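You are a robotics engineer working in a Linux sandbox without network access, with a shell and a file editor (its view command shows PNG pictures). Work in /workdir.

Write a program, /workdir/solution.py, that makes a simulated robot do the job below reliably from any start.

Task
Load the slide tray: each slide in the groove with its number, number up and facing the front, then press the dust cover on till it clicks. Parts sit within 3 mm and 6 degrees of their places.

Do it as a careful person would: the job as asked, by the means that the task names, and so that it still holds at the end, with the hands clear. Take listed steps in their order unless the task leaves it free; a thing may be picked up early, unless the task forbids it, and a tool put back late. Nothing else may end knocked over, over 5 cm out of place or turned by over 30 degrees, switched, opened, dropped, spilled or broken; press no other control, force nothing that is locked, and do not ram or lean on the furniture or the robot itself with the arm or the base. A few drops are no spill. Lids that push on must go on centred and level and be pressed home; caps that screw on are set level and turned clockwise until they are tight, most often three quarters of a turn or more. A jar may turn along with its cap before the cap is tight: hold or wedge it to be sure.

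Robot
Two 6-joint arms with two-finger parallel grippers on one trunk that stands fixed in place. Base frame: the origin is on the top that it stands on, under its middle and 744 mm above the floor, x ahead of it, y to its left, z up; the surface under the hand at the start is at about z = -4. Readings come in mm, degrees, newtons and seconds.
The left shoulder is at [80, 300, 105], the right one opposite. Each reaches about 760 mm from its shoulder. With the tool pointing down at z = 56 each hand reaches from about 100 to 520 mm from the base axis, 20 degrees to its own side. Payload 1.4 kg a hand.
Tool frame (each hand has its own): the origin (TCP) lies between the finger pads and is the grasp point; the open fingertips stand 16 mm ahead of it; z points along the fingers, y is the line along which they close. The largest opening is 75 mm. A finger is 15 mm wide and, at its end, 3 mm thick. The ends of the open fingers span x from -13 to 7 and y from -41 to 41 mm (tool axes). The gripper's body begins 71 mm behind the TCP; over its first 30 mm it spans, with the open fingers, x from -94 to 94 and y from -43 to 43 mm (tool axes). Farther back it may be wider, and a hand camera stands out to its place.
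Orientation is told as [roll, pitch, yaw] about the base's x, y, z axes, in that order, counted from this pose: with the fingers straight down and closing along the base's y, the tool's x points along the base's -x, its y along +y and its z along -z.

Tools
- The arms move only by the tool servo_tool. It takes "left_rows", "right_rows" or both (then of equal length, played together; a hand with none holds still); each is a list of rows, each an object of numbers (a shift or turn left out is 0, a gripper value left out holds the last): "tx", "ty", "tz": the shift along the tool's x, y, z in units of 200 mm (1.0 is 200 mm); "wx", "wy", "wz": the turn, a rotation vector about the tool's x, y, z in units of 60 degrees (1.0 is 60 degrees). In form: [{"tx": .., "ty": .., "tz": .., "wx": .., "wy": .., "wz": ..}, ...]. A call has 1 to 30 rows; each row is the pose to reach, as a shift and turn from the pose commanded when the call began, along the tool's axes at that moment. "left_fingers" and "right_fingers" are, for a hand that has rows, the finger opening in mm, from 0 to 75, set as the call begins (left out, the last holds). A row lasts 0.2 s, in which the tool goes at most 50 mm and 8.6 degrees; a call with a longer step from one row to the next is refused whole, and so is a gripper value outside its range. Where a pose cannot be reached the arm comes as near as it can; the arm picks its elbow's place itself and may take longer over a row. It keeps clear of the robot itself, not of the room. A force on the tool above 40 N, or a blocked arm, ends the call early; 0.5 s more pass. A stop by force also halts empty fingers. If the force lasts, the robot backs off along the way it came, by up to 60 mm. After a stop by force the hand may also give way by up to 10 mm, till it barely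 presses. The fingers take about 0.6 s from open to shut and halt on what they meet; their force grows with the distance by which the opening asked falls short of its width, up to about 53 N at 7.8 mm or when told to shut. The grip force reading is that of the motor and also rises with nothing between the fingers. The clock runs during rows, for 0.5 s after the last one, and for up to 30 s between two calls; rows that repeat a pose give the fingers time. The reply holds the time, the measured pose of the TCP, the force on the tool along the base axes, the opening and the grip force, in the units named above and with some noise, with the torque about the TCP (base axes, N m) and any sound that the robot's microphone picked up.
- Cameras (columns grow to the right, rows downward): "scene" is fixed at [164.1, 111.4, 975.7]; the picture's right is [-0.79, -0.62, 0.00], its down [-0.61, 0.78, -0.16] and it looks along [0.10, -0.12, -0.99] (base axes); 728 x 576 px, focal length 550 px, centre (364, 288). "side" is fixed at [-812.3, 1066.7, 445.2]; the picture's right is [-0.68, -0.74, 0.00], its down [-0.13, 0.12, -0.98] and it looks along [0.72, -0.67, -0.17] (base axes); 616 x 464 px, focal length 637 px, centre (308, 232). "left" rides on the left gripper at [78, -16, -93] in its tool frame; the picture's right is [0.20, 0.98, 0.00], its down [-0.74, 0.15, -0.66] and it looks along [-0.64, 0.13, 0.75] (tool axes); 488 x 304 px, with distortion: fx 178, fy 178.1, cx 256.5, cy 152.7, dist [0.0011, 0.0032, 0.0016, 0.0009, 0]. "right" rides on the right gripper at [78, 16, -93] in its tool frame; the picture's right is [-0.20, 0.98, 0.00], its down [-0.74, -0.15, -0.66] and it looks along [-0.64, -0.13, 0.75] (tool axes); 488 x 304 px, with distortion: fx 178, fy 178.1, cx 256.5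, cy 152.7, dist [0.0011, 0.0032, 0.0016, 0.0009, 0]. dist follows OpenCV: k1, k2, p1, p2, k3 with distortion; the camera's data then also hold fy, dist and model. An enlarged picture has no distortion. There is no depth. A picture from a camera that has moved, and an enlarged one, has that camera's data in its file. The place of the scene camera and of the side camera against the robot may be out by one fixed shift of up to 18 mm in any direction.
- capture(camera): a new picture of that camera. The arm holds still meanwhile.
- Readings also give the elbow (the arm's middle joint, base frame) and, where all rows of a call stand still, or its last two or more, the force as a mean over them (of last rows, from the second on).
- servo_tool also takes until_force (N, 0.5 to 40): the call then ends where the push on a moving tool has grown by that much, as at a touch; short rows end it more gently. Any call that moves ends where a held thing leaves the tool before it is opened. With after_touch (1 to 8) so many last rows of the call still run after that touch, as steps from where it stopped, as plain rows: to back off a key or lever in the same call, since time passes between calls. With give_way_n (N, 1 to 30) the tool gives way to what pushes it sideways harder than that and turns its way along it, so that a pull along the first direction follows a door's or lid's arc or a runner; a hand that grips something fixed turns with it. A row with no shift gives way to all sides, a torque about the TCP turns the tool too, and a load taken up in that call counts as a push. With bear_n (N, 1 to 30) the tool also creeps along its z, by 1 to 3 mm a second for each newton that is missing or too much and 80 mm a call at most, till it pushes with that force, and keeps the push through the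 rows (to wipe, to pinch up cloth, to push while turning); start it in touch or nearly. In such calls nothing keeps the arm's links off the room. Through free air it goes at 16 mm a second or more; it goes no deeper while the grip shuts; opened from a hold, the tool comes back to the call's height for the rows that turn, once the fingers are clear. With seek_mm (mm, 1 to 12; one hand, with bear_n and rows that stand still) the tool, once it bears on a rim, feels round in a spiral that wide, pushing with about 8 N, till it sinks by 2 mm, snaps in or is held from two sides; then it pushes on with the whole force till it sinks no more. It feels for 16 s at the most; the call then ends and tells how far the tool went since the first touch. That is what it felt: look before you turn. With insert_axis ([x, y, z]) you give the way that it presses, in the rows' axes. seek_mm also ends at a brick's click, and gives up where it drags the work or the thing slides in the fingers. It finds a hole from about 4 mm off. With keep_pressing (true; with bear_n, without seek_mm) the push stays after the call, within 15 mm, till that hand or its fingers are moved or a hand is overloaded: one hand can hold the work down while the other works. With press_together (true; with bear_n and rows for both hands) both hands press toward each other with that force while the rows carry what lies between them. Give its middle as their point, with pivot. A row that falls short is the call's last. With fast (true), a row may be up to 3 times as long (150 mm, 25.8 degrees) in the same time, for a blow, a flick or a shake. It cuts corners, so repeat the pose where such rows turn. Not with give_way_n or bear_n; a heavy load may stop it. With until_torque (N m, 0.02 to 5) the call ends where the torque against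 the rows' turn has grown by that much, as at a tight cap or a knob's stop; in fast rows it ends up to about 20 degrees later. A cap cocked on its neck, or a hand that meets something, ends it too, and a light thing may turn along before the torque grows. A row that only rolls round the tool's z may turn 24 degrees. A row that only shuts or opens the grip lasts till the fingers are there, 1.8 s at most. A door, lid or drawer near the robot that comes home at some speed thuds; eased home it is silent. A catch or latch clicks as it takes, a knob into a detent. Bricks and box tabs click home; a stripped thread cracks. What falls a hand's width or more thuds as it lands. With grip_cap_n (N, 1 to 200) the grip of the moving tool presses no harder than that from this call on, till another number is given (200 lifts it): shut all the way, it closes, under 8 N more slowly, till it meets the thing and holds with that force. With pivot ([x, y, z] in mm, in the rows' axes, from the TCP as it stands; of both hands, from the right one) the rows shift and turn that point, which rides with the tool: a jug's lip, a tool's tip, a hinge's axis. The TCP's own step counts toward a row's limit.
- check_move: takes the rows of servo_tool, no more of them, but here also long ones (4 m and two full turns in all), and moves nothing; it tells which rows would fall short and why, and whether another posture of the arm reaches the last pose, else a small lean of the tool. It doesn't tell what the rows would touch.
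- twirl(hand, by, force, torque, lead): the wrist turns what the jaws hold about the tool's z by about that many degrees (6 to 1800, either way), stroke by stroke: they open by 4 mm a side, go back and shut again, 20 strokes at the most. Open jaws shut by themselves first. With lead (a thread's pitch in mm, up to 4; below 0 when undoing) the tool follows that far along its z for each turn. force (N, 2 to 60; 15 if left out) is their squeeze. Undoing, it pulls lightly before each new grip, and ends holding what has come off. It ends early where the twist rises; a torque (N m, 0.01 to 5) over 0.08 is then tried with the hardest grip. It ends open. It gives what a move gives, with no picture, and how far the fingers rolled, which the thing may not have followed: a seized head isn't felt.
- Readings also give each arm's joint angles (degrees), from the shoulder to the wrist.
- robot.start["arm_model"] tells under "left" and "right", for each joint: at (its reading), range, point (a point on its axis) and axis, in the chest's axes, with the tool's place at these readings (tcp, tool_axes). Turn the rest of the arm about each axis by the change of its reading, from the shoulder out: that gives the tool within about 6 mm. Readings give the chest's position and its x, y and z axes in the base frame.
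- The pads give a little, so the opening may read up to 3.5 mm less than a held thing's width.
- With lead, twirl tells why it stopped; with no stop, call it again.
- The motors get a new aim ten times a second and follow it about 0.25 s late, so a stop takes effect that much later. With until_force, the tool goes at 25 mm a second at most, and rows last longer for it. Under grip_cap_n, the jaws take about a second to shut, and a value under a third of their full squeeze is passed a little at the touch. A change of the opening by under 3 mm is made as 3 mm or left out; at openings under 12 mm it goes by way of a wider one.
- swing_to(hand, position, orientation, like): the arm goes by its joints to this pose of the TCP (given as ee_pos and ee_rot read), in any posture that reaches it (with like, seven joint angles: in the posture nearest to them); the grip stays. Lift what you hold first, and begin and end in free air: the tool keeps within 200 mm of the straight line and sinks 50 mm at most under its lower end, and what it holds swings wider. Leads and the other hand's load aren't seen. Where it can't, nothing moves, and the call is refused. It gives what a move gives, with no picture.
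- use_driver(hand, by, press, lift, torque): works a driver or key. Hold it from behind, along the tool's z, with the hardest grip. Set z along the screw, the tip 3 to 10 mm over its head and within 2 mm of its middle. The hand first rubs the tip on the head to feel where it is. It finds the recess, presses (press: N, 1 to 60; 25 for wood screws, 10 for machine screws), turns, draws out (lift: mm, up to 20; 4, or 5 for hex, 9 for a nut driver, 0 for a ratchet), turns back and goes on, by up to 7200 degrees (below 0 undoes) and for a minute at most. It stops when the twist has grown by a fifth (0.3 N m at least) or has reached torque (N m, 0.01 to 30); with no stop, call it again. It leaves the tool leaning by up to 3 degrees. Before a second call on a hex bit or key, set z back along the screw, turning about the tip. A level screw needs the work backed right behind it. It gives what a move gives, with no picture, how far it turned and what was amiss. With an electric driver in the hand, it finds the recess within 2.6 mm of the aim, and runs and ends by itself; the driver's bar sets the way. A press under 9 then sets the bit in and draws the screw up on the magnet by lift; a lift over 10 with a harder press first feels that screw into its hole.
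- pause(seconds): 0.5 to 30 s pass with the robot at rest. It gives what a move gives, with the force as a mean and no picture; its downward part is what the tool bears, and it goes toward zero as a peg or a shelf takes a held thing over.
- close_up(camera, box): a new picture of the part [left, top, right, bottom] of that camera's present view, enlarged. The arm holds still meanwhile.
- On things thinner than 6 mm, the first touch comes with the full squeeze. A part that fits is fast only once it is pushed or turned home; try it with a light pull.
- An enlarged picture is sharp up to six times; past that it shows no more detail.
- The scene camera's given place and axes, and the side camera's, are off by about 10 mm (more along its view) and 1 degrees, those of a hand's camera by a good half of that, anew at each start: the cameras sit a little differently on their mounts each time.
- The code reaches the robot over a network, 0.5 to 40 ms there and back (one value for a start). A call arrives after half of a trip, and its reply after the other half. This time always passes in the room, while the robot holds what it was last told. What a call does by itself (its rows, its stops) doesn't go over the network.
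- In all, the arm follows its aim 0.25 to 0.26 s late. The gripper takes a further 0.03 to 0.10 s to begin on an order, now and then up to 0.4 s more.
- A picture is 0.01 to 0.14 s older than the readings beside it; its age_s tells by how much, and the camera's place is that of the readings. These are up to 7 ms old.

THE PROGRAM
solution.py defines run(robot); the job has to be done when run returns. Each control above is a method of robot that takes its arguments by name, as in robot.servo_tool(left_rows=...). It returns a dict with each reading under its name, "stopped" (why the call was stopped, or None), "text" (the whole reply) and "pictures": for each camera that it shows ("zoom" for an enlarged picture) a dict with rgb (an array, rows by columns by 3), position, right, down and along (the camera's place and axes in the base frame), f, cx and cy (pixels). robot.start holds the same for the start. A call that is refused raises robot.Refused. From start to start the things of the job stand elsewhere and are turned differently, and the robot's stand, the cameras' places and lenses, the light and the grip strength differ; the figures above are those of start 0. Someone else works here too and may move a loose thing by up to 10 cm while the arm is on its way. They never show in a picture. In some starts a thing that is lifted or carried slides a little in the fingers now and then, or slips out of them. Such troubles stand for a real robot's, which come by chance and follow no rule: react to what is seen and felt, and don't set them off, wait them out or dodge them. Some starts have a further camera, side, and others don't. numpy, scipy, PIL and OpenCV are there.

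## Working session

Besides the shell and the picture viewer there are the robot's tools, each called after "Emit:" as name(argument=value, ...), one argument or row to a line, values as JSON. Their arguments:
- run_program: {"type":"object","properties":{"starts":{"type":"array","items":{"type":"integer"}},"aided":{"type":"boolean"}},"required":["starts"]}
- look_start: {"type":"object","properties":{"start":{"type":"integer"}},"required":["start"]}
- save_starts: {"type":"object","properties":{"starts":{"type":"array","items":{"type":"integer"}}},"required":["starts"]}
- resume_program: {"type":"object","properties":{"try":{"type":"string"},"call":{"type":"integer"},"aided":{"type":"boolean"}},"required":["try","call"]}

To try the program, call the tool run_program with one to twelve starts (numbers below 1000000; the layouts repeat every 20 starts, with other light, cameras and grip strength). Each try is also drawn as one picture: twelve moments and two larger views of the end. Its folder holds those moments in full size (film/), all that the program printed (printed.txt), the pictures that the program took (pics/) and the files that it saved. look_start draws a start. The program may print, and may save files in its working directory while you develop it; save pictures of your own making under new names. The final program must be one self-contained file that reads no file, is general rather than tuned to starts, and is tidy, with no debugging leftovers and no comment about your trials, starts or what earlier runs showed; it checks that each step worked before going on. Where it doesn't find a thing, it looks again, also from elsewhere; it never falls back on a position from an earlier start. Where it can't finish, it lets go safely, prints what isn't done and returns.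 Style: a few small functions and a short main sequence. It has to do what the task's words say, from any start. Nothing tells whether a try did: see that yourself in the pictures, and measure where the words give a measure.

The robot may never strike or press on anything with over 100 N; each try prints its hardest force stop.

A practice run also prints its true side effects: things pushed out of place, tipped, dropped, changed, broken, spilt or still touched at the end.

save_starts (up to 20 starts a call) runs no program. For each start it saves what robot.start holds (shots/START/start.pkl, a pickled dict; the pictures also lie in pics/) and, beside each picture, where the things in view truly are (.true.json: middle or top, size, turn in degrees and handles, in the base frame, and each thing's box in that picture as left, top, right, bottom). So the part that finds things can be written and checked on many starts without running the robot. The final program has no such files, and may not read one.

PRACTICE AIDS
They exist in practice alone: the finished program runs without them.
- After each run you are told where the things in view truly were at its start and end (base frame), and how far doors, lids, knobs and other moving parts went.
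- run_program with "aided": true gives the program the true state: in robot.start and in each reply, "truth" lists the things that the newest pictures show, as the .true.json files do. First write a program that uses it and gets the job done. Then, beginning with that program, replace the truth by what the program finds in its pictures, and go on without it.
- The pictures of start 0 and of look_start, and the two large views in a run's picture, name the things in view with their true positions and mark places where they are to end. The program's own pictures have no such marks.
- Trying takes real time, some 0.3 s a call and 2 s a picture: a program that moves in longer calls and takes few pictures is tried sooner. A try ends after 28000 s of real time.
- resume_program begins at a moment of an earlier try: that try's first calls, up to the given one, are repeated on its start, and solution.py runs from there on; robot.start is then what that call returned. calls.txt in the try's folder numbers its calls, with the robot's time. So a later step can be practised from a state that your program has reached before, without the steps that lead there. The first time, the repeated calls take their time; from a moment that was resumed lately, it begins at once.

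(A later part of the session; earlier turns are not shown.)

```bash
cd /workdir && ls && wc -l core_a.py core_b.py core_c.py fallback1.py && cat fin.sh mk.sh && cat core_a.py
```

```text
core_a.py
core_b.py
core_c.py
dv.py
fallback1.py
fin.sh
ik.py
lib0.py
mk.sh
mont.py
old
pics
rs.py
runs
sh.py
shots
show.py
smp.py
solution.py
st.py
start0
t3.py
t4.py
t5.py
t6.py
tail.py
v
x.py
  321 core_a.py
  170 core_b.py
  435 core_c.py
  782 fallback1.py
 1708 total
cd /workdir; cat core_a.py core_b.py core_c.py | grep -v '^\s*dbg' > solution.py; python3 -c "import solution"; grep -n dbg solution.py; wc -l solution.py
cd /workdir; cat core_a.py core_b.py core_c.py "$@" tail.py > solution.py; python3 -c "import solution"
import itertools
from contextlib import suppress

import cv2
import numpy as np
from numpy.linalg import inv, norm
from scipy.ndimage import maximum_filter
from scipy.optimize import least_squares
from scipy.spatial.transform import Rotation

# The kit (mm).
GROOVES = {number: 16.0 * (number - 6) for number in range(1, 12)}
DECK_Z, RAIL_Z, FLOOR_Z = 23.0, 31.0, 5.0
STRIP_Y, STRIP_SIZE = 40.0, (188.0, 14.5)
SLIDE_MIDDLE = (0.0, 0.0, 25.0)
LABEL_SCALE = 3


class Trouble(Exception):
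    """A step did not work."""


# ---------------------------------------------------------------- geometry

def pose(xyz=(0, 0, 0), rpy=(0, 0, 0)):
    matrix = np.eye(4)
    matrix[:3, :3] = Rotation.from_euler("xyz", rpy, degrees=True).as_matrix()
    matrix[:3, 3] = xyz
    return matrix


def apply(frame, points):
    return np.asarray(points, float) @ frame[:3, :3].T + frame[:3, 3]


def turn_of(frame):
    return Rotation.from_matrix(frame[:3, :3]).as_rotvec(degrees=True)


def pitch_of(frame):
    """How far a frame is tipped from upright about its own y."""
    return np.degrees(np.arctan2(-frame[2, 0], frame[2, 2]))


def offset(frame, other):
    """The shift and the turn that lead from one pose to another, in the first one's axes."""
    way = inv(frame) @ other
    return np.r_[way[:3, 3], turn_of(way)]


def turned(frame, reach, step):
    """The frame, and the frame turned about its z by up to `reach` either way."""
    return [frame @ pose(rpy=(0, 0, yaw)) for yaw in sorted(range(-reach, reach + 1, step), key=abs)]


def tumbled(roll, pitch=0):
    """A turn of a slide about its middle."""
    return pose(SLIDE_MIDDLE, (roll, pitch, 0)) @ inv(pose(SLIDE_MIDDLE))


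def grid(reach, step):
    """Shifts up to `reach` along x, y and z, shaped (nx, ny, nz, 3)."""
    axes = [np.arange(-round(r / step), round(r / step) + 1) * step for r in reach]
    return np.stack(np.meshgrid(*axes, indexing="ij"), -1)


def chain(corners, shade=0, bulge=0.0):
    """Edges through corners that run anticlockwise round a patch, as the camera sees it."""
    return np.array([[*a, *b, shade, bulge] for a, b in zip(corners, corners[1:])], float)


def box_outline(low, high, eye, shade=0, bulge=0.0):
    """The silhouette, seen from `eye`, of a box whose edges are rounded by `bulge`."""
    ends = np.array([np.add(low, bulge), np.subtract(high, bulge)])
    edges = set()
    for axis, end in itertools.product(range(3), (0, 1)):
        if (eye[axis] - ends[end, axis]) * (end - 0.5) > 0:
            ring = [(end, 0, 0), (end, 1, 0), (end, 1, 1), (end, 0, 1), (end, 0, 0)]
            ring = [tuple(ends[np.roll(c, axis), range(3)]) for c in ring[::2 * end - 1]]
            edges |= set(zip(ring, ring[1:]))
    return np.array([[*a, *b, shade, bulge] for a, b in edges if (b, a) not in edges])


def strip_edges(eye):
    x, y = np.divide(STRIP_SIZE, 2)
    ring = np.array([(-x, -y, 0), (x, -y, 0), (x, y, 0), (-x, y, 0), (-x, -y, 0)])
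    return np.vstack([chain(ring + (0, side, DECK_Z), 1) for side in (STRIP_Y, -STRIP_Y)])


def slide_edges(eye, above=0.0):
    """A slide's outline and its window: ringed by a black line in front, plain at the back."""
    edges, side = [box_outline((-1.5, -25, above), (1.5, 25, 50), eye, bulge=0.5)], np.sign(eye[0])
    for out, shade in ((-0.15, 1), (0.6, -1)) if side < 0 else [(0, 0)]:
        x, y, low, high = 1.5 * side, (18 + out) * side, max(above, 11 - out), 34 + out
        edges.append(chain([(x, y, low), (x, y, high), (x, -y, high), (x, -y, low), (x, y, low)], shade))
    edges = np.vstack(edges)
    edges = edges[norm(edges[:, :3] - edges[:, 3:6], axis=1) > 5]
    return edges[edges[:, [2, 5]].max(1) > above + 1] if above else edges


def standing_edges(eye):
    return slide_edges(eye, above=16.0)


def handle_edges(eye):
    return box_outline((-6, -25, 40), (6, 25, 56), eye, -1, 3.1)


def cover_edges(eye):
    return np.vstack([box_outline((-32.5, -96.5, -2.1), (32.5, 96.5, 41), eye, 0, 3.5), handle_edges(eye)])


FINGER = np.array([[(-5.2, 2.5, 2), (-6.3, 4.5, 16)], [(24, 0, 22), (10, 0, 4)], [(-5, 0.8, 0), (-5, 2, 0)]])


def finger_edges(gap):
    left = FINGER + (0, gap / 2, 0)
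    right = left * (1, -1, 1)
    return np.vstack([chain(line, -1) for line in [*left[:, ::-1], *right]])


# ---------------------------------------------------------------- vision

def camera_pose(shot):
    matrix = pose(shot["position"])
    axes = np.column_stack([shot["right"], shot["down"], shot["along"]])
    matrix[:3, :3] = Rotation.from_matrix(axes).as_matrix()
    return matrix


def sample(image, pixels, how=cv2.INTER_CUBIC):
    """The image's values at pixels given as complex numbers, column + i row."""
    return cv2.remap(image, np.float32(pixels.real), np.float32(pixels.imag), how)


class Picture:
    """A picture and the pose of its camera in the tray's frame."""

    def __init__(self, shot, camera):
        self.shot, self.camera = shot, camera
        self.grey = np.float32(shot["rgb"]).mean(2)
        smooth = cv2.GaussianBlur(np.float32(shot["rgb"]), (0, 0), 0.7)
        self.slopes = [cv2.Sobel(smooth, -1, *order, scale=1 / 8) for order in ((1, 0), (0, 1))]

    def pixels(self, frame, points):
        x, y, z = np.moveaxis(apply(inv(self.camera) @ frame, points), -1, 0)
        centre = complex(self.shot["cx"] - 0.5, self.shot["cy"] - 0.5)
        return centre + self.shot["f"] * (x + 1j * y) / np.maximum(z, 1)

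    def eye(self, frame):
        return (inv(frame) @ self.camera)[:3, 3]

    def scale(self, frame, points=(0, 0, 0)):
        """Pixels per mm."""
        return self.shot["f"] / np.maximum(apply(inv(self.camera) @ frame, points)[..., 2], 1)

    def shows(self, pixels):
        rows, columns = self.grey.shape
        return (abs(pixels.real - columns / 2) < columns / 2 - 2) & (abs(pixels.imag - rows / 2) < rows / 2 - 2)

    def trace(self, frame, edges, count, shifts=0.0):
        """Points along the edges, their pixels, and the inward normals there."""
        along = (np.arange(count)[:, None] + 1) / (count + 1)
        span = edges[:, None, 3:6] - edges[:, None, :3]
        points = (edges[:, None, :3] + along * span).reshape(-1, 3) + shifts
        pixels = self.pixels(frame, points)
        ahead = self.pixels(frame, points + 0.01 * np.repeat(span[:, 0], count, 0)) - pixels
        normals = -1j * ahead / (abs(ahead) + 1e-12)
        return points, pixels - normals * np.repeat(edges[:, 7], count) * self.scale(frame, points), normals


def solve_pose(picture, frame, guess, slack, points, pixels, normals, noise):
    """The pose near `guess` that brings the points onto the pixels, along the normals."""
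    def misses(change):
        moved = frame @ pose(change[:3], change[3:])
        miss = ((picture.pixels(moved, points) - pixels) / normals).real / noise
        return np.r_[np.sign(miss) * np.sqrt(np.log1p(miss ** 2)), offset(guess, moved) / slack]

    change = least_squares(misses, np.zeros(6), method="lm", xtol=1e-4, ftol=1e-4).x
    return frame @ pose(change[:3], change[3:]), abs(misses(change)[:-6]) < 1.3


def edge_field(picture, blur):
    """At each pixel: which way an edge lies there, and toward which side it gets lighter."""
    across, down = (cv2.GaussianBlur(slope, (0, 0), blur) * np.hypot(blur, 1) for slope in picture.slopes)
    slope = across + 1j * down
    power = (abs(slope) ** 2).sum(2) + 100
    lie, lighter = (slope ** 2).sum(2) / power, slope.sum(2) / np.sqrt(3 * power)
    return np.float32(np.dstack([lie.real, lie.imag, lighter.real, lighter.imag]))


def edge_scores(picture, field, model, frame, shifts):
    """How well the model's edges lie along the picture's, for each shift of it."""
    edges, scores = model(picture.eye(frame)), []
    shade = np.repeat(edges[:, 6], 5)
    for layer in shifts.reshape(len(shifts), -1, 1, 3):
        _, pixels, normals = picture.trace(frame, edges, 5, layer)
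        lie, lighter = np.moveaxis(sample(field, pixels, cv2.INTER_LINEAR).view(np.complex64), -1, 0)
        scores.append((lie / normals ** 2 + shade * lighter / normals).real.mean(1))
    return np.reshape(scores, shifts.shape[:3])


def search(picture, model, frames, reach, step, count=1):
    """The likeliest poses of the model within `reach` of any of the frames."""
    shifts, found = grid(reach, step), []
    field = edge_field(picture, 0.4 * step * picture.scale(frames[0]))
    for frame in frames:
        scores = edge_scores(picture, field, model, frame, shifts @ frames[0][:3, :3].T @ frame[:3, :3])
        peaks = scores == maximum_filter(scores, 5)
        found += [(score, shift, frame) for score, shift in zip(scores[peaks], shifts[peaks])]
    found.sort(key=lambda entry: -entry[0])
    return [pose(frames[0][:3, :3] @ shift) @ frame for _, shift, frame in found[:count]]


def fit_edges(picture, model, guess, slack, reach=1.5):
    """Snap the model onto the picture's edges. Gives its pose and the share of edge found."""
    frame, count = guess, 12
    for reach in np.geomspace(reach, 0.7, 3):
        edges = model(picture.eye(frame))
        shade = np.repeat(edges[:, 6], count)
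        points, pixels, normals = picture.trace(frame, edges, count)
        scale = picture.scale(frame, points)
        steps = np.linspace(-1, 1, 61)
        offsets = np.outer(np.maximum(reach * scale, 1.5), steps)
        probes = pixels[:, None] + normals[:, None] * offsets
        slope = sum(sample(s, probes) * n[:, None, None] for s, n in zip(picture.slopes, (normals.real, normals.imag)))
        strength = norm(slope, axis=2) * (shade[:, None] * slope.sum(2) >= 0)
        best = (strength * (1 - 0.5 * steps ** 2)).argmax(1)
        each = np.arange(len(best))
        seen = (strength[each, best] > 5) & (abs(steps[best]) < 1) & picture.shows(pixels)
        targets = picture.pixels(frame, points) + normals * offsets[each, best]
        noise = reach * max(0.7, picture.scale(frame) / 4)
        frame, fits = solve_pose(picture, frame, guess, slack, points[seen], targets[seen], normals[seen], noise)
    return frame, fits.sum() / len(points)


def locate(picture, model, frames, reach, step, slack, count=4):
    """The best fit of the model within `reach` of the frames, and the share of edge found."""
    guesses = search(picture, model, frames, reach, step, count)
    guess, = search(picture, model, guesses, np.minimum(reach, 2 * step), step / 3)
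    return fit_edges(picture, model, guess, slack, 0.7 * step)


def deck_patch(picture, frame, x, y, half):
    """The tray's deck round (x, y), as seen from straight above."""
    points = grid((half, half, 0), 1 / LABEL_SCALE)[:, :, 0] + (x, y, DECK_Z)
    return sample(picture.grey, picture.pixels(frame, points))


def sight_tray(picture, labels):
    """The camera's pose by the numbers on the tray, and the places of those that agree on it."""
    guess = frame = np.eye(4)
    for reach in (20, 6, 2):
        points, found = [], []
        for (x, y), label in labels.items():
            match = cv2.matchTemplate(deck_patch(picture, frame, x, y, 8 + reach), label, cv2.TM_CCOEFF_NORMED)
            _, best, _, at = cv2.minMaxLoc(cv2.resize(match, None, fx=5, fy=5, interpolation=cv2.INTER_CUBIC))
            dy, dx = (np.array(at) - 2) / (5 * LABEL_SCALE) - reach
            pixel = picture.pixels(frame, (x + dx, y + dy, DECK_Z))
            if best > 0.65 and picture.shows(pixel):
                points += [(x, y, DECK_Z)] * 2
                found += [pixel] * 2
        if len(points) < 8:
            return picture.camera, []
        normals, slack = np.resize([1, 1j], len(points)), (15, 15, 15, 3, 3, 3)
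        frame, fits = solve_pose(picture, frame, guess, slack, points, np.array(found), normals, 0.2 * reach)
    return inv(frame) @ picture.camera, np.array(points[::2])[fits.reshape(-1, 2).all(1)]


def glyph(patch):
    """The ink on a plain patch, centred and brought to one size; zeros where it is blank."""
    low, middle, high = np.percentile(patch, (4, 50, 96))
    ink = cv2.morphologyEx(patch if high - middle > middle - low else -patch, cv2.MORPH_TOPHAT, np.ones((23, 23)))
    strength = np.percentile(ink, 98)
    dbg_ink(strength)
    ink = np.clip(2.3 * ink / (strength + 1) - 0.9, 0, 1) + 1e-6
    cells = np.indices(ink.shape).reshape(2, -1)
    middle = np.average(cells, 1, ink.ravel())
    spread = np.sqrt(np.average((cells.T - middle) ** 2, 0, ink.ravel()))
    rows, columns = middle[:, None] + np.outer(spread, np.linspace(-2.3, 2.3, 24))
    shape = cv2.GaussianBlur(sample(ink, columns + 1j * rows[:, None]), (0, 0), 1.2)
    return (strength > 30) * (shape - shape.mean()).ravel() / norm(shape - shape.mean())


def read_number(picture, slide, labels):
    """Which of the tray's numbers the slide bears, and how alike they look."""
    points = grid((0, 12, 6), 1 / LABEL_SCALE)[0] + (1.5 * np.sign(picture.eye(slide)[0]), 0, 41.5)
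    seen = glyph(sample(picture.grey, picture.pixels(slide, points).T))
    likeness = {n: seen @ glyph(labels[x, STRIP_Y][3:-3, 5:-5]) for n, x in GROOVES.items()}
    number = max(likeness, key=likeness.get)
    dbg('read', number, *sorted(likeness.values())[-2:])
    return number, likeness[number]


def close_up(robot, name, wide, frame, low, high):
    """An enlarged shot of the box from `low` to `high` in `frame`."""
    pixels = wide.pixels(frame, list(itertools.product(*zip(low, high))))
    corners, size = np.array([pixels.real, pixels.imag]), np.array(wide.grey.shape[::-1])
    first = np.clip(corners.min(1), 0, size - 60)
    last = np.clip(corners.max(1), first + 60, size)
    return robot.close_up(camera=name, box=[int(v) for v in (*first, *last)])["pictures"]["zoom"]


def read_tray(robot, name):
    """The tray's pose in the base frame and its printed numbers, as one camera shows them."""
    shot = robot.capture(camera=name)["pictures"][name]
    wide = Picture(shot, camera_pose(shot))
    tilt = 0.5 if name == "scene" else 3
    slack = (10, 10, 30, tilt, tilt, 5)
    tray, _ = locate(wide, strip_edges, turned(pose((350, 0, 0)), 30, 3), (160, 240, 0), 4, slack)
    near = Picture(close_up(robot, name, wide, tray, (-110, -55, DECK_Z), (110, 55, DECK_Z)), wide.camera)
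    tray, = search(near, strip_edges, [tray], (6, 10, 40), 2)
    for reach in (12, 3):
        tray, share = fit_edges(near, strip_edges, tray, slack, reach)
    dbg('tray', name, tray, share)
    if share < 0.8:
        raise Trouble("the tray was not found")
    labels = {(x, y): deck_patch(near, tray, x, y, 8) for x in GROOVES.values() for y in (STRIP_Y, -STRIP_Y)}
    return pose((*tray[:2, 3], 0), (0, 0, turn_of(tray)[2])), labels
```

```bash
cd /workdir && cat core_b.py
```

```text
# ---------------------------------------------------------------- arms

LEAN, CLEAR_Z = -30, 125
TIPS_FROM_TCP = pose((-2, 0, -15))
STIFFNESS = np.radians([80, 80, 80, 10, 10, 10]) * 1000  # N mm a degree, from the shoulder out
TOOL_FROM_TIPS = inv(TIPS_FROM_TCP) @ pose(rpy=(0, 180, 0))


def leaning(x, y, z, lean=LEAN):
    return pose((x, y, z), (0, lean, 0))


class Linkage:
    """An arm's joints, from the base to the fingertips."""

    def __init__(self, model, chest):
        real = np.any(model["axis"], 1)
        self.axes, self.points, self.home, self.limits = (
            np.array(model[key])[real] for key in ("axis", "point", "at", "range"))
        self.chest, self.tool = pose(chest), pose(model["tcp"])
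        self.tool[:3, :3] = Rotation.from_matrix(np.transpose(model["tool_axes"])).as_matrix()

    def tips(self, angles):
        frame, joint = self.chest, np.eye(4)
        for axis, point, angle in zip(self.axes, self.points, np.radians(angles - self.home)):
            joint[:3, :3] = cv2.Rodrigues(axis * angle)[0]
            joint[:3, 3] = point - joint[:3, :3] @ point
            frame = frame @ joint
        return frame @ self.tool @ inv(TOOL_FROM_TIPS)

    def angles(self, tips):
        return least_squares(lambda angles: offset(tips, self.tips(angles)) * (1, 1, 1, 3, 3, 3), self.home, method="lm").x


class Hand:
    """One arm, steered by the pose of its fingertips in the tray's frame."""

    def __init__(self, robot, side):
        self.robot, self.side = robot, side
        self.sign = 1 if side == "left" else -1
        self.arm = Linkage(robot.start["arm_model"][side], robot.start["chest position"])
        self.reply = robot.start
        self.aim = self.reading()
        self.lens = robot.capture(camera=side)["pictures"][side]
        self.told_mount = self.mount = inv(self.aim) @ camera_pose(self.lens)
        self.base, self.joint_errors, self.labels = np.eye(4), np.zeros(6), {}
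        self.taken_at, self.stand, self.heard = None, None, ""

    def reading(self):
        return pose(self.reply[self.side + "_ee_pos"], self.reply[self.side + "_ee_rot"]) @ TIPS_FROM_TCP

    def true(self, read):
        return self.base @ self.arm.tips(self.arm.angles(read) + self.joint_errors)

    def angles(self, tips):
        return self.arm.angles(inv(self.base) @ tips) - self.joint_errors

    def tips(self):
        return self.true(self.reading())

    def gap(self):
        return self.reply[self.side + "_finger_gap"]

    def holds(self):
        return abs(self.gap() - 49) < 4 and self.reply[self.side + "_finger_force"] > 2

    def rows(self, poses):
        steps = [offset(self.aim @ TOOL_FROM_TIPS, p @ TOOL_FROM_TIPS) / (200, 200, 200, 60, 60, 60) for p in poses]
        return {self.side + "_rows": [dict(zip(("tx", "ty", "tz", "wx", "wy", "wz"), s.tolist())) for s in steps]}

    def reaches(self, *path):
        return "short" not in self.robot.check_move(**self.rows([self.arm.tips(self.angles(p)) for p in path]))["text"]

    def play(self, poses, fingers=None, **options):
        if fingers is not None:
            options[self.side + "_fingers"] = fingers
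        try:
            self.reply = self.robot.servo_tool(**self.rows(poses), **options)
        except self.robot.Refused as refusal:
            raise Trouble(f"a move was refused: {refusal}") from refusal
        self.heard += self.reply.get("heard", "")
        self.aim = self.reading() if self.reply["stopped"] or "out of reach" in self.reply["text"] else poses[-1]
        return not self.reply["stopped"]

    def try_move(self, tips, step=35.0, settle=0.0, **options):
        """Go straight to a pose. To settle is to end in fading circles, which work the joints' friction off."""
        goal = self.arm.tips(self.angles(tips))
        way = offset(self.aim, goal)
        count = int(max(norm(way[:3]) / step, norm(way[3:]) / 7)) + 1
        parts = np.outer(np.linspace(0, 1, count + 1)[1:], way)
        turns = Rotation.from_rotvec(parts[:, 3:], degrees=True).as_euler("xyz", degrees=True)
        poses = [self.aim @ pose(part[:3], turn) for part, turn in zip(parts, turns)]
        if settle:
            poses += [pose((c.real, c.imag, 0)) @ goal for c in np.linspace(settle, 0, 12) * 1j ** np.arange(12)]
        poses.append(goal)
        arrived = all(self.play(poses[i:i + 30], **options) for i in range(0, len(poses), 30))
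        if settle and self.reply[self.side + "_wrist_force"][2] < 3:
            self.aim = self.reading()
        return arrived

    def move(self, tips, **options):
        if not self.try_move(tips, **options):
            raise Trouble(self.reply["stopped"])

    def pressing(self, tips, force):
        """The aim at which the soft joints, held back at `tips`, push straight down with `force`."""
        angles = self.angles(tips)
        levers = np.degrees([(self.arm.tips(angles + turn) - self.arm.tips(angles - turn))[2, 3] for turn in np.eye(6) / 2])
        return self.true(self.arm.tips(angles - force * levers / STIFFNESS))

    def shift(self, xyz, **options):
        self.move(pose(xyz) @ self.true(self.aim), **options)

    def rise(self, step=20):
        self.shift((0, 0, max(0, CLEAR_Z - self.tips()[2, 3])), step=step)

    def take(self, force):
        self.taken_at = self.tips()
        self.play([self.aim] * 5, 0, grip_cap_n=force)
        if not self.holds():
            raise Trouble("the fingers missed")

    def release(self):
        self.play([self.aim] * 5, 68)
        self.taken_at = None

    def let_go(self):
        """Set whatever the fingers hold back where it came from, and lift them clear."""
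        if self.taken_at is not None:
            with suppress(Trouble):
                if self.holds():
                    self.rise()
                    self.move(pose((0, 0, CLEAR_Z - self.taken_at[2, 3])) @ self.taken_at)
                    self.move(self.taken_at, step=5, settle=3)
            self.release()
        self.rise()

    def rest(self):
        self.let_go()
        self.move(self.base @ leaning(280, 330 * self.sign, 150))

    def look(self, frame, low, high):
        wide = Picture(self.lens, self.tips() @ self.mount)
        shot = close_up(self.robot, self.side, wide, frame, low, high)
        return Picture(shot, self.true(camera_pose(shot) @ inv(self.told_mount)) @ self.mount)

    def take_bearings(self, picture):
        """Correct the picture's camera, and the arm's readings, by the tray's numbers. Gives those seen."""
        camera, seen = sight_tray(picture, self.labels)
        dbg('bearings', offset(picture.camera @ inv(self.mount), camera @ inv(self.mount)), len(seen))
        if len(seen) < 5:
            raise Trouble("the tray's numbers don't show")
        self.base, picture.camera = camera @ inv(picture.camera) @ self.base, camera
        return seen

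    def learn_errors(self, level, sightings):
        """Fit the errors of the joints' readings to sightings of the tray: (angles, camera, points seen)."""
        def misses(change):
            found = [change / (.7, .7, .7, 2, 2, 2, 50, 50, 50, .3, .3, 3)]
            for angles, camera, points in sightings:
                expected = pose(change[6:9], change[9:]) @ level @ self.arm.tips(angles + change[:6]) @ self.mount
                miss = apply(inv(expected), points) - apply(inv(camera), points)
                found.append((miss - 0.75 * miss.mean(0)).ravel() / (0.3 * np.sqrt(len(points))))
            return np.concatenate(found)

        change = least_squares(misses, np.zeros(12), method="lm").x
        dbg('errors', change, norm(misses(change)))
        self.joint_errors, self.base = change[:6], pose(change[6:9], change[9:]) @ level
```

```bash
cd /workdir && cat core_c.py
```

```text
# ---------------------------------------------------------------- getting ready

def find_tray(robot, hands):
    """Look for the tray from above, then from each hand, then from above with the arms aside."""
    with suppress(Trouble):
        return read_tray(robot, "scene")
    for hand in hands:
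        hand.move(leaning(300, 0, 190))
        try:
            with suppress(Trouble):
                return read_tray(robot, hand.side)
        finally:
            hand.rest()
    return read_tray(robot, "scene")


def find_fingers(hand):
    """Find where the fingers lie from the hand's camera."""
    for x, y in ((-90, 40), (-90, 100), (-40, 140), (-120, 160)):
        hand.move(leaning(x, y * hand.sign, 135), fingers=75)
        picture = hand.look(hand.tips(), (-18, -62, -15), (18, 62, 25))
        tips, slack = picture.camera @ inv(hand.mount), (10, 10, 10, .3, .1, .3)
        found, share = locate(picture, lambda eye: finger_edges(hand.gap()), [tips], (20, 20, 20), 2, slack)
        dbg('fingers', inv(tips) @ found, share)
        if share > 0.8:
            hand.mount = inv(found) @ picture.camera
            return
    raise Trouble(f"the {hand.side} fingers don't show")


def find_strips(hand):
    """Take rough bearings by the outlines of the tray's two strips of numbers."""
    for x, z in ((-80, 135), (-50, 170), (-110, 120)):
        hand.move(leaning(x, 0, z, -25))
        picture = hand.look(np.eye(4), (-170, -130, DECK_Z), (170, 130, DECK_Z))
        tray, share = locate(picture, strip_edges, turned(np.eye(4), 9, 3), (72, 72, 32), 4, (15, 15, 15, 1, 1, 3))
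        dbg('strips', tray, share)
        if share > 0.6:
            hand.base = inv(tray) @ hand.base
            return
    raise Trouble(f"the tray doesn't show in the {hand.side} camera")


def calibrate(hand, tray, labels):
    """Learn how far the arm's readings are off, by looking at the tray from several sides."""
    hand.base, hand.labels, sightings = inv(tray), labels, []
    find_fingers(hand)
    find_strips(hand)
    for back, z, lean, yaw in ((100, 135, -28, 0), (-40, 100, -30, 0), (90, 85, -45, 0),
                               (60, 135, -30, 30), (30, 135, -30, 90), (180, 110, -30, 60)):
        hand.move(pose(rpy=(0, 0, -yaw * hand.sign)) @ leaning(-back, 0, z, lean), settle=4)
        picture = hand.look(np.eye(4), (-110, -65, DECK_Z), (110, 65, DECK_Z))
        with suppress(Trouble):
            seen = hand.take_bearings(picture)
            sightings.append((hand.angles(picture.camera @ inv(hand.mount)), picture.camera, seen))
    if len(sightings) < 3 or all(len(seen) <= len(GROOVES) for *_, seen in sightings):
        raise Trouble(f"the tray's numbers don't show in the {hand.side} camera")
    hand.learn_errors(inv(tray), sightings)


# ---------------------------------------------------------------- slides

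# How a fallen slide may rest: its pitch, the rise of its middle, and the step between its turns in its plane.
RESTS = ((0, 7, 18), (50, -6, 90), (-50, -6, 90), (72, -15, 90), (-72, -15, 90), (90, -21, 12), (-90, -21, 12))


def survey(hand, x):
    """The standing slides on this hand's side, by number."""
    middle, slack, found = pose((20, 220 * hand.sign, 0)), (5, 5, 5, 1, 1, 2), {}
    hand.move(middle @ leaning(x, 0, 170, -25), fingers=75)
    picture = hand.look(middle, (-90, -130, 10), (110, 130, 50))
    for guess in search(picture, standing_edges, [middle], (130, 150, 0), 2, 20):
        if any(norm(guess[:2, 3] - other[:2, 3]) < 45 for other in found.values()):
            continue
        guess, share = fit_edges(picture, standing_edges, guess, slack, 2)
        if share < 0.6:
            continue
        near = hand.look(guess, (-10, -35, 10), (10, 35, 55))
        slide, share = locate(near, standing_edges, [guess], (10, 6, 6), 2, slack)
        number, likeness = read_number(near, slide, hand.labels)
        dbg('cand', slide, share)
        if likeness > 0.87 and share > 0.6:
            found[number] = slide
    return found


def is_slide(picture, slide, number, labels):
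    """Whether the slide shows this number, or else lies on its face, as only a fallen one does."""
    read, likeness = read_number(picture, slide, labels)
    if picture.eye(slide)[0] > 0:
        return likeness == 0 and slide[2, 0] > 0.5
    return read == number and likeness > 0.8


def fit_fallen(picture, guesses):
    """The good fits of a slide in any attitude, best first. One seen edge-on doesn't count."""
    fits = []
    for slide in guesses:
        for reach in (4, 2):
            slide, share = fit_edges(picture, slide_edges, slide, (6, 6, 6, 10, 10, 10), reach)
        if share > 0.7 and abs(picture.eye(slide)[0]) > 0.3 * norm(picture.eye(slide)):
            fits.append((share, slide))
    dbg('fits', *sorted((share for share, _ in fits), reverse=True)[:8])
    return [slide for _, slide in sorted(fits, key=lambda fit: -fit[0])]


def look_round(hand, number, x, y):
    """The slide's pose if it stands, leans or lies near (x, y), else None."""
    hand.move(leaning(min(x - 25, 90), y, 100, -5), fingers=75, settle=4)
    picture = hand.look(pose((x, y, 0)), (-80, -80, 0), (80, 80, 30))
    frames = [pose((x, y, z)) @ tumbled(roll, pitch) for pitch, z, step in RESTS for roll in range(0, 360, step)]
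    frames = frames[:1] + [f for f in frames if abs(picture.eye(f)[0]) > 0.3 * norm(picture.eye(f))]
    examined = []
    for guess in fit_fallen(picture, search(picture, slide_edges, frames, (84, 84, 8), 4, 100)):
        pixel = picture.pixels(guess, SLIDE_MIDDLE)
        if any(abs(pixel - other) < 20 * picture.scale(guess) for other in examined):
            continue
        examined.append(pixel)
        near = hand.look(guess, (-10, -35, -10), (10, 35, 60))
        for slide in fit_fallen(near, [guess @ tumbled(roll, pitch) for roll in (0, 180) for pitch in (0, 180)]):
            if is_slide(near, slide, number, hand.labels):
                dbg('SPOTTED', number, apply(slide, SLIDE_MIDDLE), slide[:3, 0], slide[:3, 2])
                return slide
    return None


def find_slide(hands, number, last):
    """Look for a slide round its last known place, then all over the board."""
    near = last[:2, 3] + [(0, 0), (50, 0), (-30, 0)]
    board = np.array(list(itertools.product((-30, 90), (-280, -150, 0, 150, 280))))
    for x, y in [*near, *sorted(board, key=lambda place: norm(place - near[0]))]:
        hand = hands[int(y < 0)]
        slide = look_round(hand, number, min(x, 110), y)
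        hand.rest()
        if slide is not None:
            return slide
    raise Trouble(f"slide {number} was not found")


def choose_grip(hand, slide):
    """The fingertips' pose on those two edges of the slide that face left and right."""
    spin = max((tumbled(roll) for roll in range(0, 360, 90)), key=lambda turn: (slide @ turn)[1, 1])
    pitch = pitch_of(slide @ spin)
    depth = 3 * np.sin(np.radians(pitch - 30))
    for lean in range(LEAN if abs(pitch) < 30 else -18, 15, 6):
        grip = spin @ leaning(depth, 0, 32, lean - pitch)
        if hand.reaches(*(pose((-9, 0, z)) @ slide @ grip for z in (70, -2))):
            return grip
    raise Trouble("the slide is out of reach")


def sight_slide(hand, slide, doubt):
    """A picture of a slide that is within `doubt` of a pose, and its true pose."""
    picture = hand.look(slide, (-doubt, -30 - doubt, 10 - doubt), (doubt, 30 + doubt, 50 + doubt))
    model, turn = (standing_edges, 1) if slide[2, 2] > 0.9 else (slide_edges, 3)
    slide, share = locate(picture, model, [slide], [doubt] * 3, 2, (5, 5, 5, turn, turn, turn))
    dbg('sight', slide, share)
    if share < 0.55:
        raise Trouble("the slide is not where it was")
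    return picture, slide


def hangs_upright(held):
    return held[1, 1] > 0.7 and -8 < pitch_of(held) < 42


def pick_slide(hand, number, slide):
    """Take the slide by two edges and lift it. Gives its pose from the fingertips."""
    hand.move(leaning(*apply(slide, SLIDE_MIDDLE)[:2], CLEAR_Z, -20), fingers=68)
    grip = choose_grip(hand, slide)
    hand.move(slide @ grip @ pose((12, 0, 31)), settle=4)
    picture, slide = sight_slide(hand, slide, 12)
    dbg('pick', number, slide, turn_of(grip))
    if not is_slide(picture, slide, number, hand.labels):
        raise Trouble("another slide is there")
    for _ in range(4):
        hand.move(slide @ grip, step=8, settle=3)
        _, slide = sight_slide(hand, slide, 6)
        miss = offset(slide @ grip, hand.tips())
        dbg('miss', miss)
        if (abs(miss[:3]) < (1.8, 2.5, 2)).all():
            break
    held = pose((0, miss[1], 0)) @ inv(hand.tips()) @ slide
    hand.take(25 if hangs_upright(held) else 9)
    hand.shift((0, 0, 20), step=6)
    hand.rise()
    return held


def turn_slide(hand, held):
    """Lay a slide that is held by the wrong edges down on the bare board, turned toward the right ones."""
    side = (leaning(0, 0, 0, -10) @ held)[:2, 1]
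    tips = pose((-108, 95 * hand.sign, 0), (0, -10, np.clip(np.degrees(np.arctan2(*side)), -70, 70)))
    lowest = apply(tips @ held, list(itertools.product([0], (-25, 25), (0, 50))))[:, 2].min()
    hand.move(pose((0, 0, 80)) @ tips)
    hand.move(pose((0, 0, 2 - lowest)) @ tips, step=8)
    hand.release()


def swing_slide(hand, held):
    """Swing a lightly held slide upright in the fingers, with its foot against the side of an empty stand."""
    pitch, pivot = pitch_of(held), inv(held)[:3, 3] * (1, 0, 1)
    side = np.sign(pitch)
    foot = hand.stand @ pose((8.5 * side, 0, 6))
    for lean in range(-45, 0, 5) if side > 0 else range(5, -20, -5):
        arc = [foot @ leaning(*apply(leaning(0, 0, 0, p + lean), pivot), lean) for p in np.linspace(pitch, 28, 6)]
        if hand.reaches(*(pose((-14 * side, 0, 0)) @ tips for tips in arc)):
            break
    else:
        raise Trouble("the empty stand is out of reach")
    dbg('RIGHTING', pitch, pivot, lean)
    hand.move(leaning(*arc[0][:2, 3], CLEAR_Z, -20))
    hand.move(pose((8 * side, 0, 25)) @ arc[0], step=15)
    hand.move(pose((5 * side, 0, 0)) @ arc[0], step=8, settle=3)
    dbg_look(hand)
    for tips in arc:
        hand.move(pose((-14 * side, 0, 0)) @ tips, step=4)
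    dbg_look(hand)
    hand.move(pose((3 * side, 0, 0)) @ hand.tips(), step=6)
    hand.shift((0, 0, 25), step=8)
    hand.move(leaning(*foot[:2, 3], CLEAR_Z, -20))


def right_slide(hand, held):
    """Make a slide that was picked up lying hang upright. Gives its pose from the fingertips."""
    for _ in range(4):
        if hangs_upright(held):
            return held
        swing_slide(hand, held)
        picture, tips = hand.look(hand.tips(), (-40, -35, -45), (25, 35, 25)), hand.tips()
        frames = [tips @ leaning(0, 0, 0, pitch) @ pose((0, 0, -30)) for pitch in range(-18, 110, 6)]
        slide, share = locate(picture, slide_edges, frames, (14, 2, 14), 2, (3, 1, 3, 2, 5, 2))
        held = inv(tips) @ slide
        dbg('RIGHTED', inv(held), share)
        if share < 0.7:
            break
    raise Trouble("the slide did not swing upright")


def sight_held(hand, held):
    """The held slide's pose in the tray's frame and from the fingertips."""
    if not hand.holds():
        raise Trouble("the slide is not in the fingers")
    x, _, z = (hand.tips() @ held)[:3, 3]
    picture = hand.look(np.eye(4), (min(x - 30, 25), -55, 15), (x, 55, z + 54))
    with suppress(Trouble):
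        hand.take_bearings(picture)
    tips = picture.camera @ inv(hand.mount)
    slide, share = locate(picture, slide_edges, [tips @ held], (10, 2, 18), 2, (3, 1, 3, 1, 3, 1))
    dbg('held', slide, share, 'grip', inv(slide) @ tips)
    return slide, inv(tips) @ slide


def seat_slide(hand, number, held):
    """Line the slide up over its groove, ease it in and let it go."""
    def at(z):
        return pose((GROOVES[number], 0, z))

    hand.move(at(85) @ inv(held), fingers=0, grip_cap_n=25)
    hand.move(pose((-3, 0, 0)) @ at(60) @ inv(held), settle=3)
    slide, held = sight_held(hand, held)
    for _ in range(4):
        for _ in range(4):
            hand.move(at(RAIL_Z + 7) @ inv(held), step=10, settle=4)
            slide, held = sight_held(hand, held)
            if (abs(offset(at(RAIL_Z + 7), slide)) < (1.2, 0.8, 3, 1.5, 2, 1.5)).all():
                break
        hand.move(at(RAIL_Z - 9) @ inv(held), step=4, settle=3)
        slide, held = sight_held(hand, held)
        dbg('ENTERED', slide[2, 3] < RAIL_Z - 4)
        if slide[2, 3] < RAIL_Z - 4:
            hand.move(at(FLOOR_Z) @ inv(held), step=4)
            hand.release()
            hand.shift((-3, 0, 30))
            return
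    raise Trouble("the slide doesn't go into its groove")


def in_groove(hand, number):
    """Whether the slide of this number stands in its groove."""
    home = pose((GROOVES[number], 0, FLOOR_Z))
    hand.move(home @ leaning(-20, 0, 90), fingers=75)
    picture = hand.look(home, (-50, -55, 15), (20, 55, 58))
    with suppress(Trouble):
        hand.take_bearings(picture)
    slide, share = locate(picture, standing_edges, [home], (4, 4, 4), 2, (3, 3, 3, 1, 2, 1))
    read, likeness = read_number(picture, slide, hand.labels)
    dbg('groove', number, offset(home, slide), share)
    return share > 0.6 and likeness > 0.8 and read == number and (abs(offset(home, slide)) < (6, 4, 4, 4, 12, 6)).all()


def load_slide(hands, number, slide):
    """Bring a slide into its groove; if it is lost on the way, find it and take it up again."""
    for _ in range(7):
        hand = hands[int(slide[1, 3] < 0)]
        with suppress(Trouble):
            held = pick_slide(hand, number, slide)
            if held[1, 1] < 0.7:
                turn_slide(hand, held)
            else:
                seat_slide(hand, number, right_slide(hand, held))
        hand.let_go()
        last, loaded = hand.tips(), in_groove(hand, number)
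        hand.rest()
        dbg_truth(number)
        if loaded:
            return
        slide = find_slide(hands, number, last)
    raise Trouble(f"slide {number} could not be put into its groove")


# ---------------------------------------------------------------- cover

COVER_GRIP = leaning(0, 0, 46)


def find_cover(hands):
    """The hand on the cover's side, and the cover's pose."""
    for (x, y), hand in itertools.product(((60, 220), (0, 170), (90, 280), (-60, 280)), hands):
        middle = pose((x, y * hand.sign, 0))
        hand.move(middle @ leaning(-40, 0, 170, -25), fingers=75)
        picture = hand.look(middle, (-80, -170, 0), (110, 170, 56))
        cover, share = locate(picture, cover_edges, turned(middle, 45, 5), (130, 130, 0), 4, (5, 5, 5, 1, 1, 5))
        dbg('cover', cover, share)
        if share > 0.7:
            return hand, cover
        hand.rest()
    raise Trouble("the cover was not found")


def pick_cover(hand, cover):
    """Take the cover by the ends of its handle and lift it. Gives its pose from the fingertips."""
    for lift in (35, 0, 0, 0):
        hand.move(pose((0, 0, lift)) @ cover @ COVER_GRIP, step=20, settle=4)
        picture = hand.look(cover, (-40, -105, -5), (40, 105, 60))
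        cover, share = locate(picture, cover_edges, [cover], (10, 10, 10), 2, (5, 5, 5, .5, .5, 2))
        miss = offset(cover, hand.tips() @ inv(COVER_GRIP))
        dbg('cover', cover, share, miss)
        if share < 0.6:
            raise Trouble("the cover is not where it was")
        if (abs(miss) < (1.5, 2, 1.5, 1, 2, 1)).all():
            break
    held = inv(hand.tips()) @ cover @ pose((0, miss[1], 0))
    hand.take(200)
    hand.shift((0, 0, 95), step=15)
    picture = hand.look(hand.tips() @ held, (-40, -105, -5), (40, 105, 60))
    cover, share = locate(picture, cover_edges, [hand.tips() @ held], (4, 4, 10), 2, (1, 2, 2, .3, .3, .5))
    dbg('lifted', share, offset(hand.tips() @ held, cover), inv(cover) @ hand.tips())
    if share < 0.5:
        raise Trouble("the cover hangs askew")
    return inv(hand.tips()) @ cover


def sight_cover(hand, held):
    """The held cover's pose in the tray's frame and from the fingertips."""
    if not hand.holds():
        raise Trouble("the cover is not in the fingers")
    picture = hand.look(hand.tips() @ held, (-60, -105, -15), (40, 105, 60))
    with suppress(Trouble):
        hand.take_bearings(picture)
    tips = picture.camera @ inv(hand.mount)
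    cover, share = locate(picture, cover_edges, [tips @ held], (4, 1, 10), 2, (1, 1, 2, .1, .2, .1))
    dbg('held', cover, share, 'grip', inv(cover) @ tips)
    return cover, inv(tips) @ cover


def lower_cover(hand, taken):
    """Set the cover down over the rails. Gives the fingertips' pose with the cover home."""
    def at(z):
        return pose((0, 0, z), (0, 0, -90 * hand.sign))

    hand.move(pose((0, 150 * hand.sign, 0)) @ at(90) @ inv(taken))
    hand.move(at(85) @ inv(taken), settle=4)
    hand.move(at(64) @ inv(taken), step=8, settle=3)
    cover, held = sight_cover(hand, taken)
    for _ in range(4):
        for _ in range(4):
            hand.move(at(RAIL_Z + 6) @ inv(held), step=8, settle=3)
            cover, held = sight_cover(hand, taken)
            if (abs(offset(at(RAIL_Z + 6), cover)) < (1, 0.8, 3, 1, 3, 0.5)).all():
                break
        hand.move(hand.pressing(at(RAIL_Z - 1) @ inv(held), 2), step=3, settle=6)
        cover, held = sight_cover(hand, taken)
        dbg('IN?', cover[2, 3] < RAIL_Z - 3)
        if cover[2, 3] < RAIL_Z - 3:
            return at(DECK_Z) @ inv(held)
    raise Trouble("the cover doesn't go over the rails")


def press_cover(hand, home):
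    """Press harder and harder till the cover clicks, then let it go."""
    for force in range(4, 40, 4):
        if "snap" in hand.heard or not hand.try_move(hand.pressing(home, force), step=5):
            break
    hand.try_move(home, step=15)
    hand.release()
    if "snap" not in hand.heard:
        raise Trouble("the cover did not click")


def close_tray(hands):
    for _ in range(4):
        hand, cover = find_cover(hands)
        hand.heard = ""
        try:
            home = lower_cover(hand, pick_cover(hand, cover))
        except Trouble:
            hand.rest()
        else:
            return press_cover(hand, home)
    raise Trouble("the cover could not be set on the tray")


def run(robot):
    hands = [Hand(robot, side) for side in ("left", "right")]
    waiting, slides = sorted(GROOVES), {}
    try:
        tray, labels = find_tray(robot, hands)
        for hand in hands:
            calibrate(hand, tray, labels)
            found = {**survey(hand, -30), **survey(hand, -110)}
            hand.stand = found[max(found)]
            slides.update(found)
            hand.rest()
        dbg('FOUND', len(slides))
        while waiting:
            number = waiting[-1]
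            load_slide(hands, number, slides[number] if number in slides else find_slide(hands, number, np.eye(4)))
            waiting.pop()
        close_tray(hands)
    except Trouble as trouble:
        print(f"Not done: {trouble}. Slides not loaded: {waiting or 'none'}. The cover is not clicked on.")
    for hand in hands:
        with suppress(Trouble):
            hand.rest()
```

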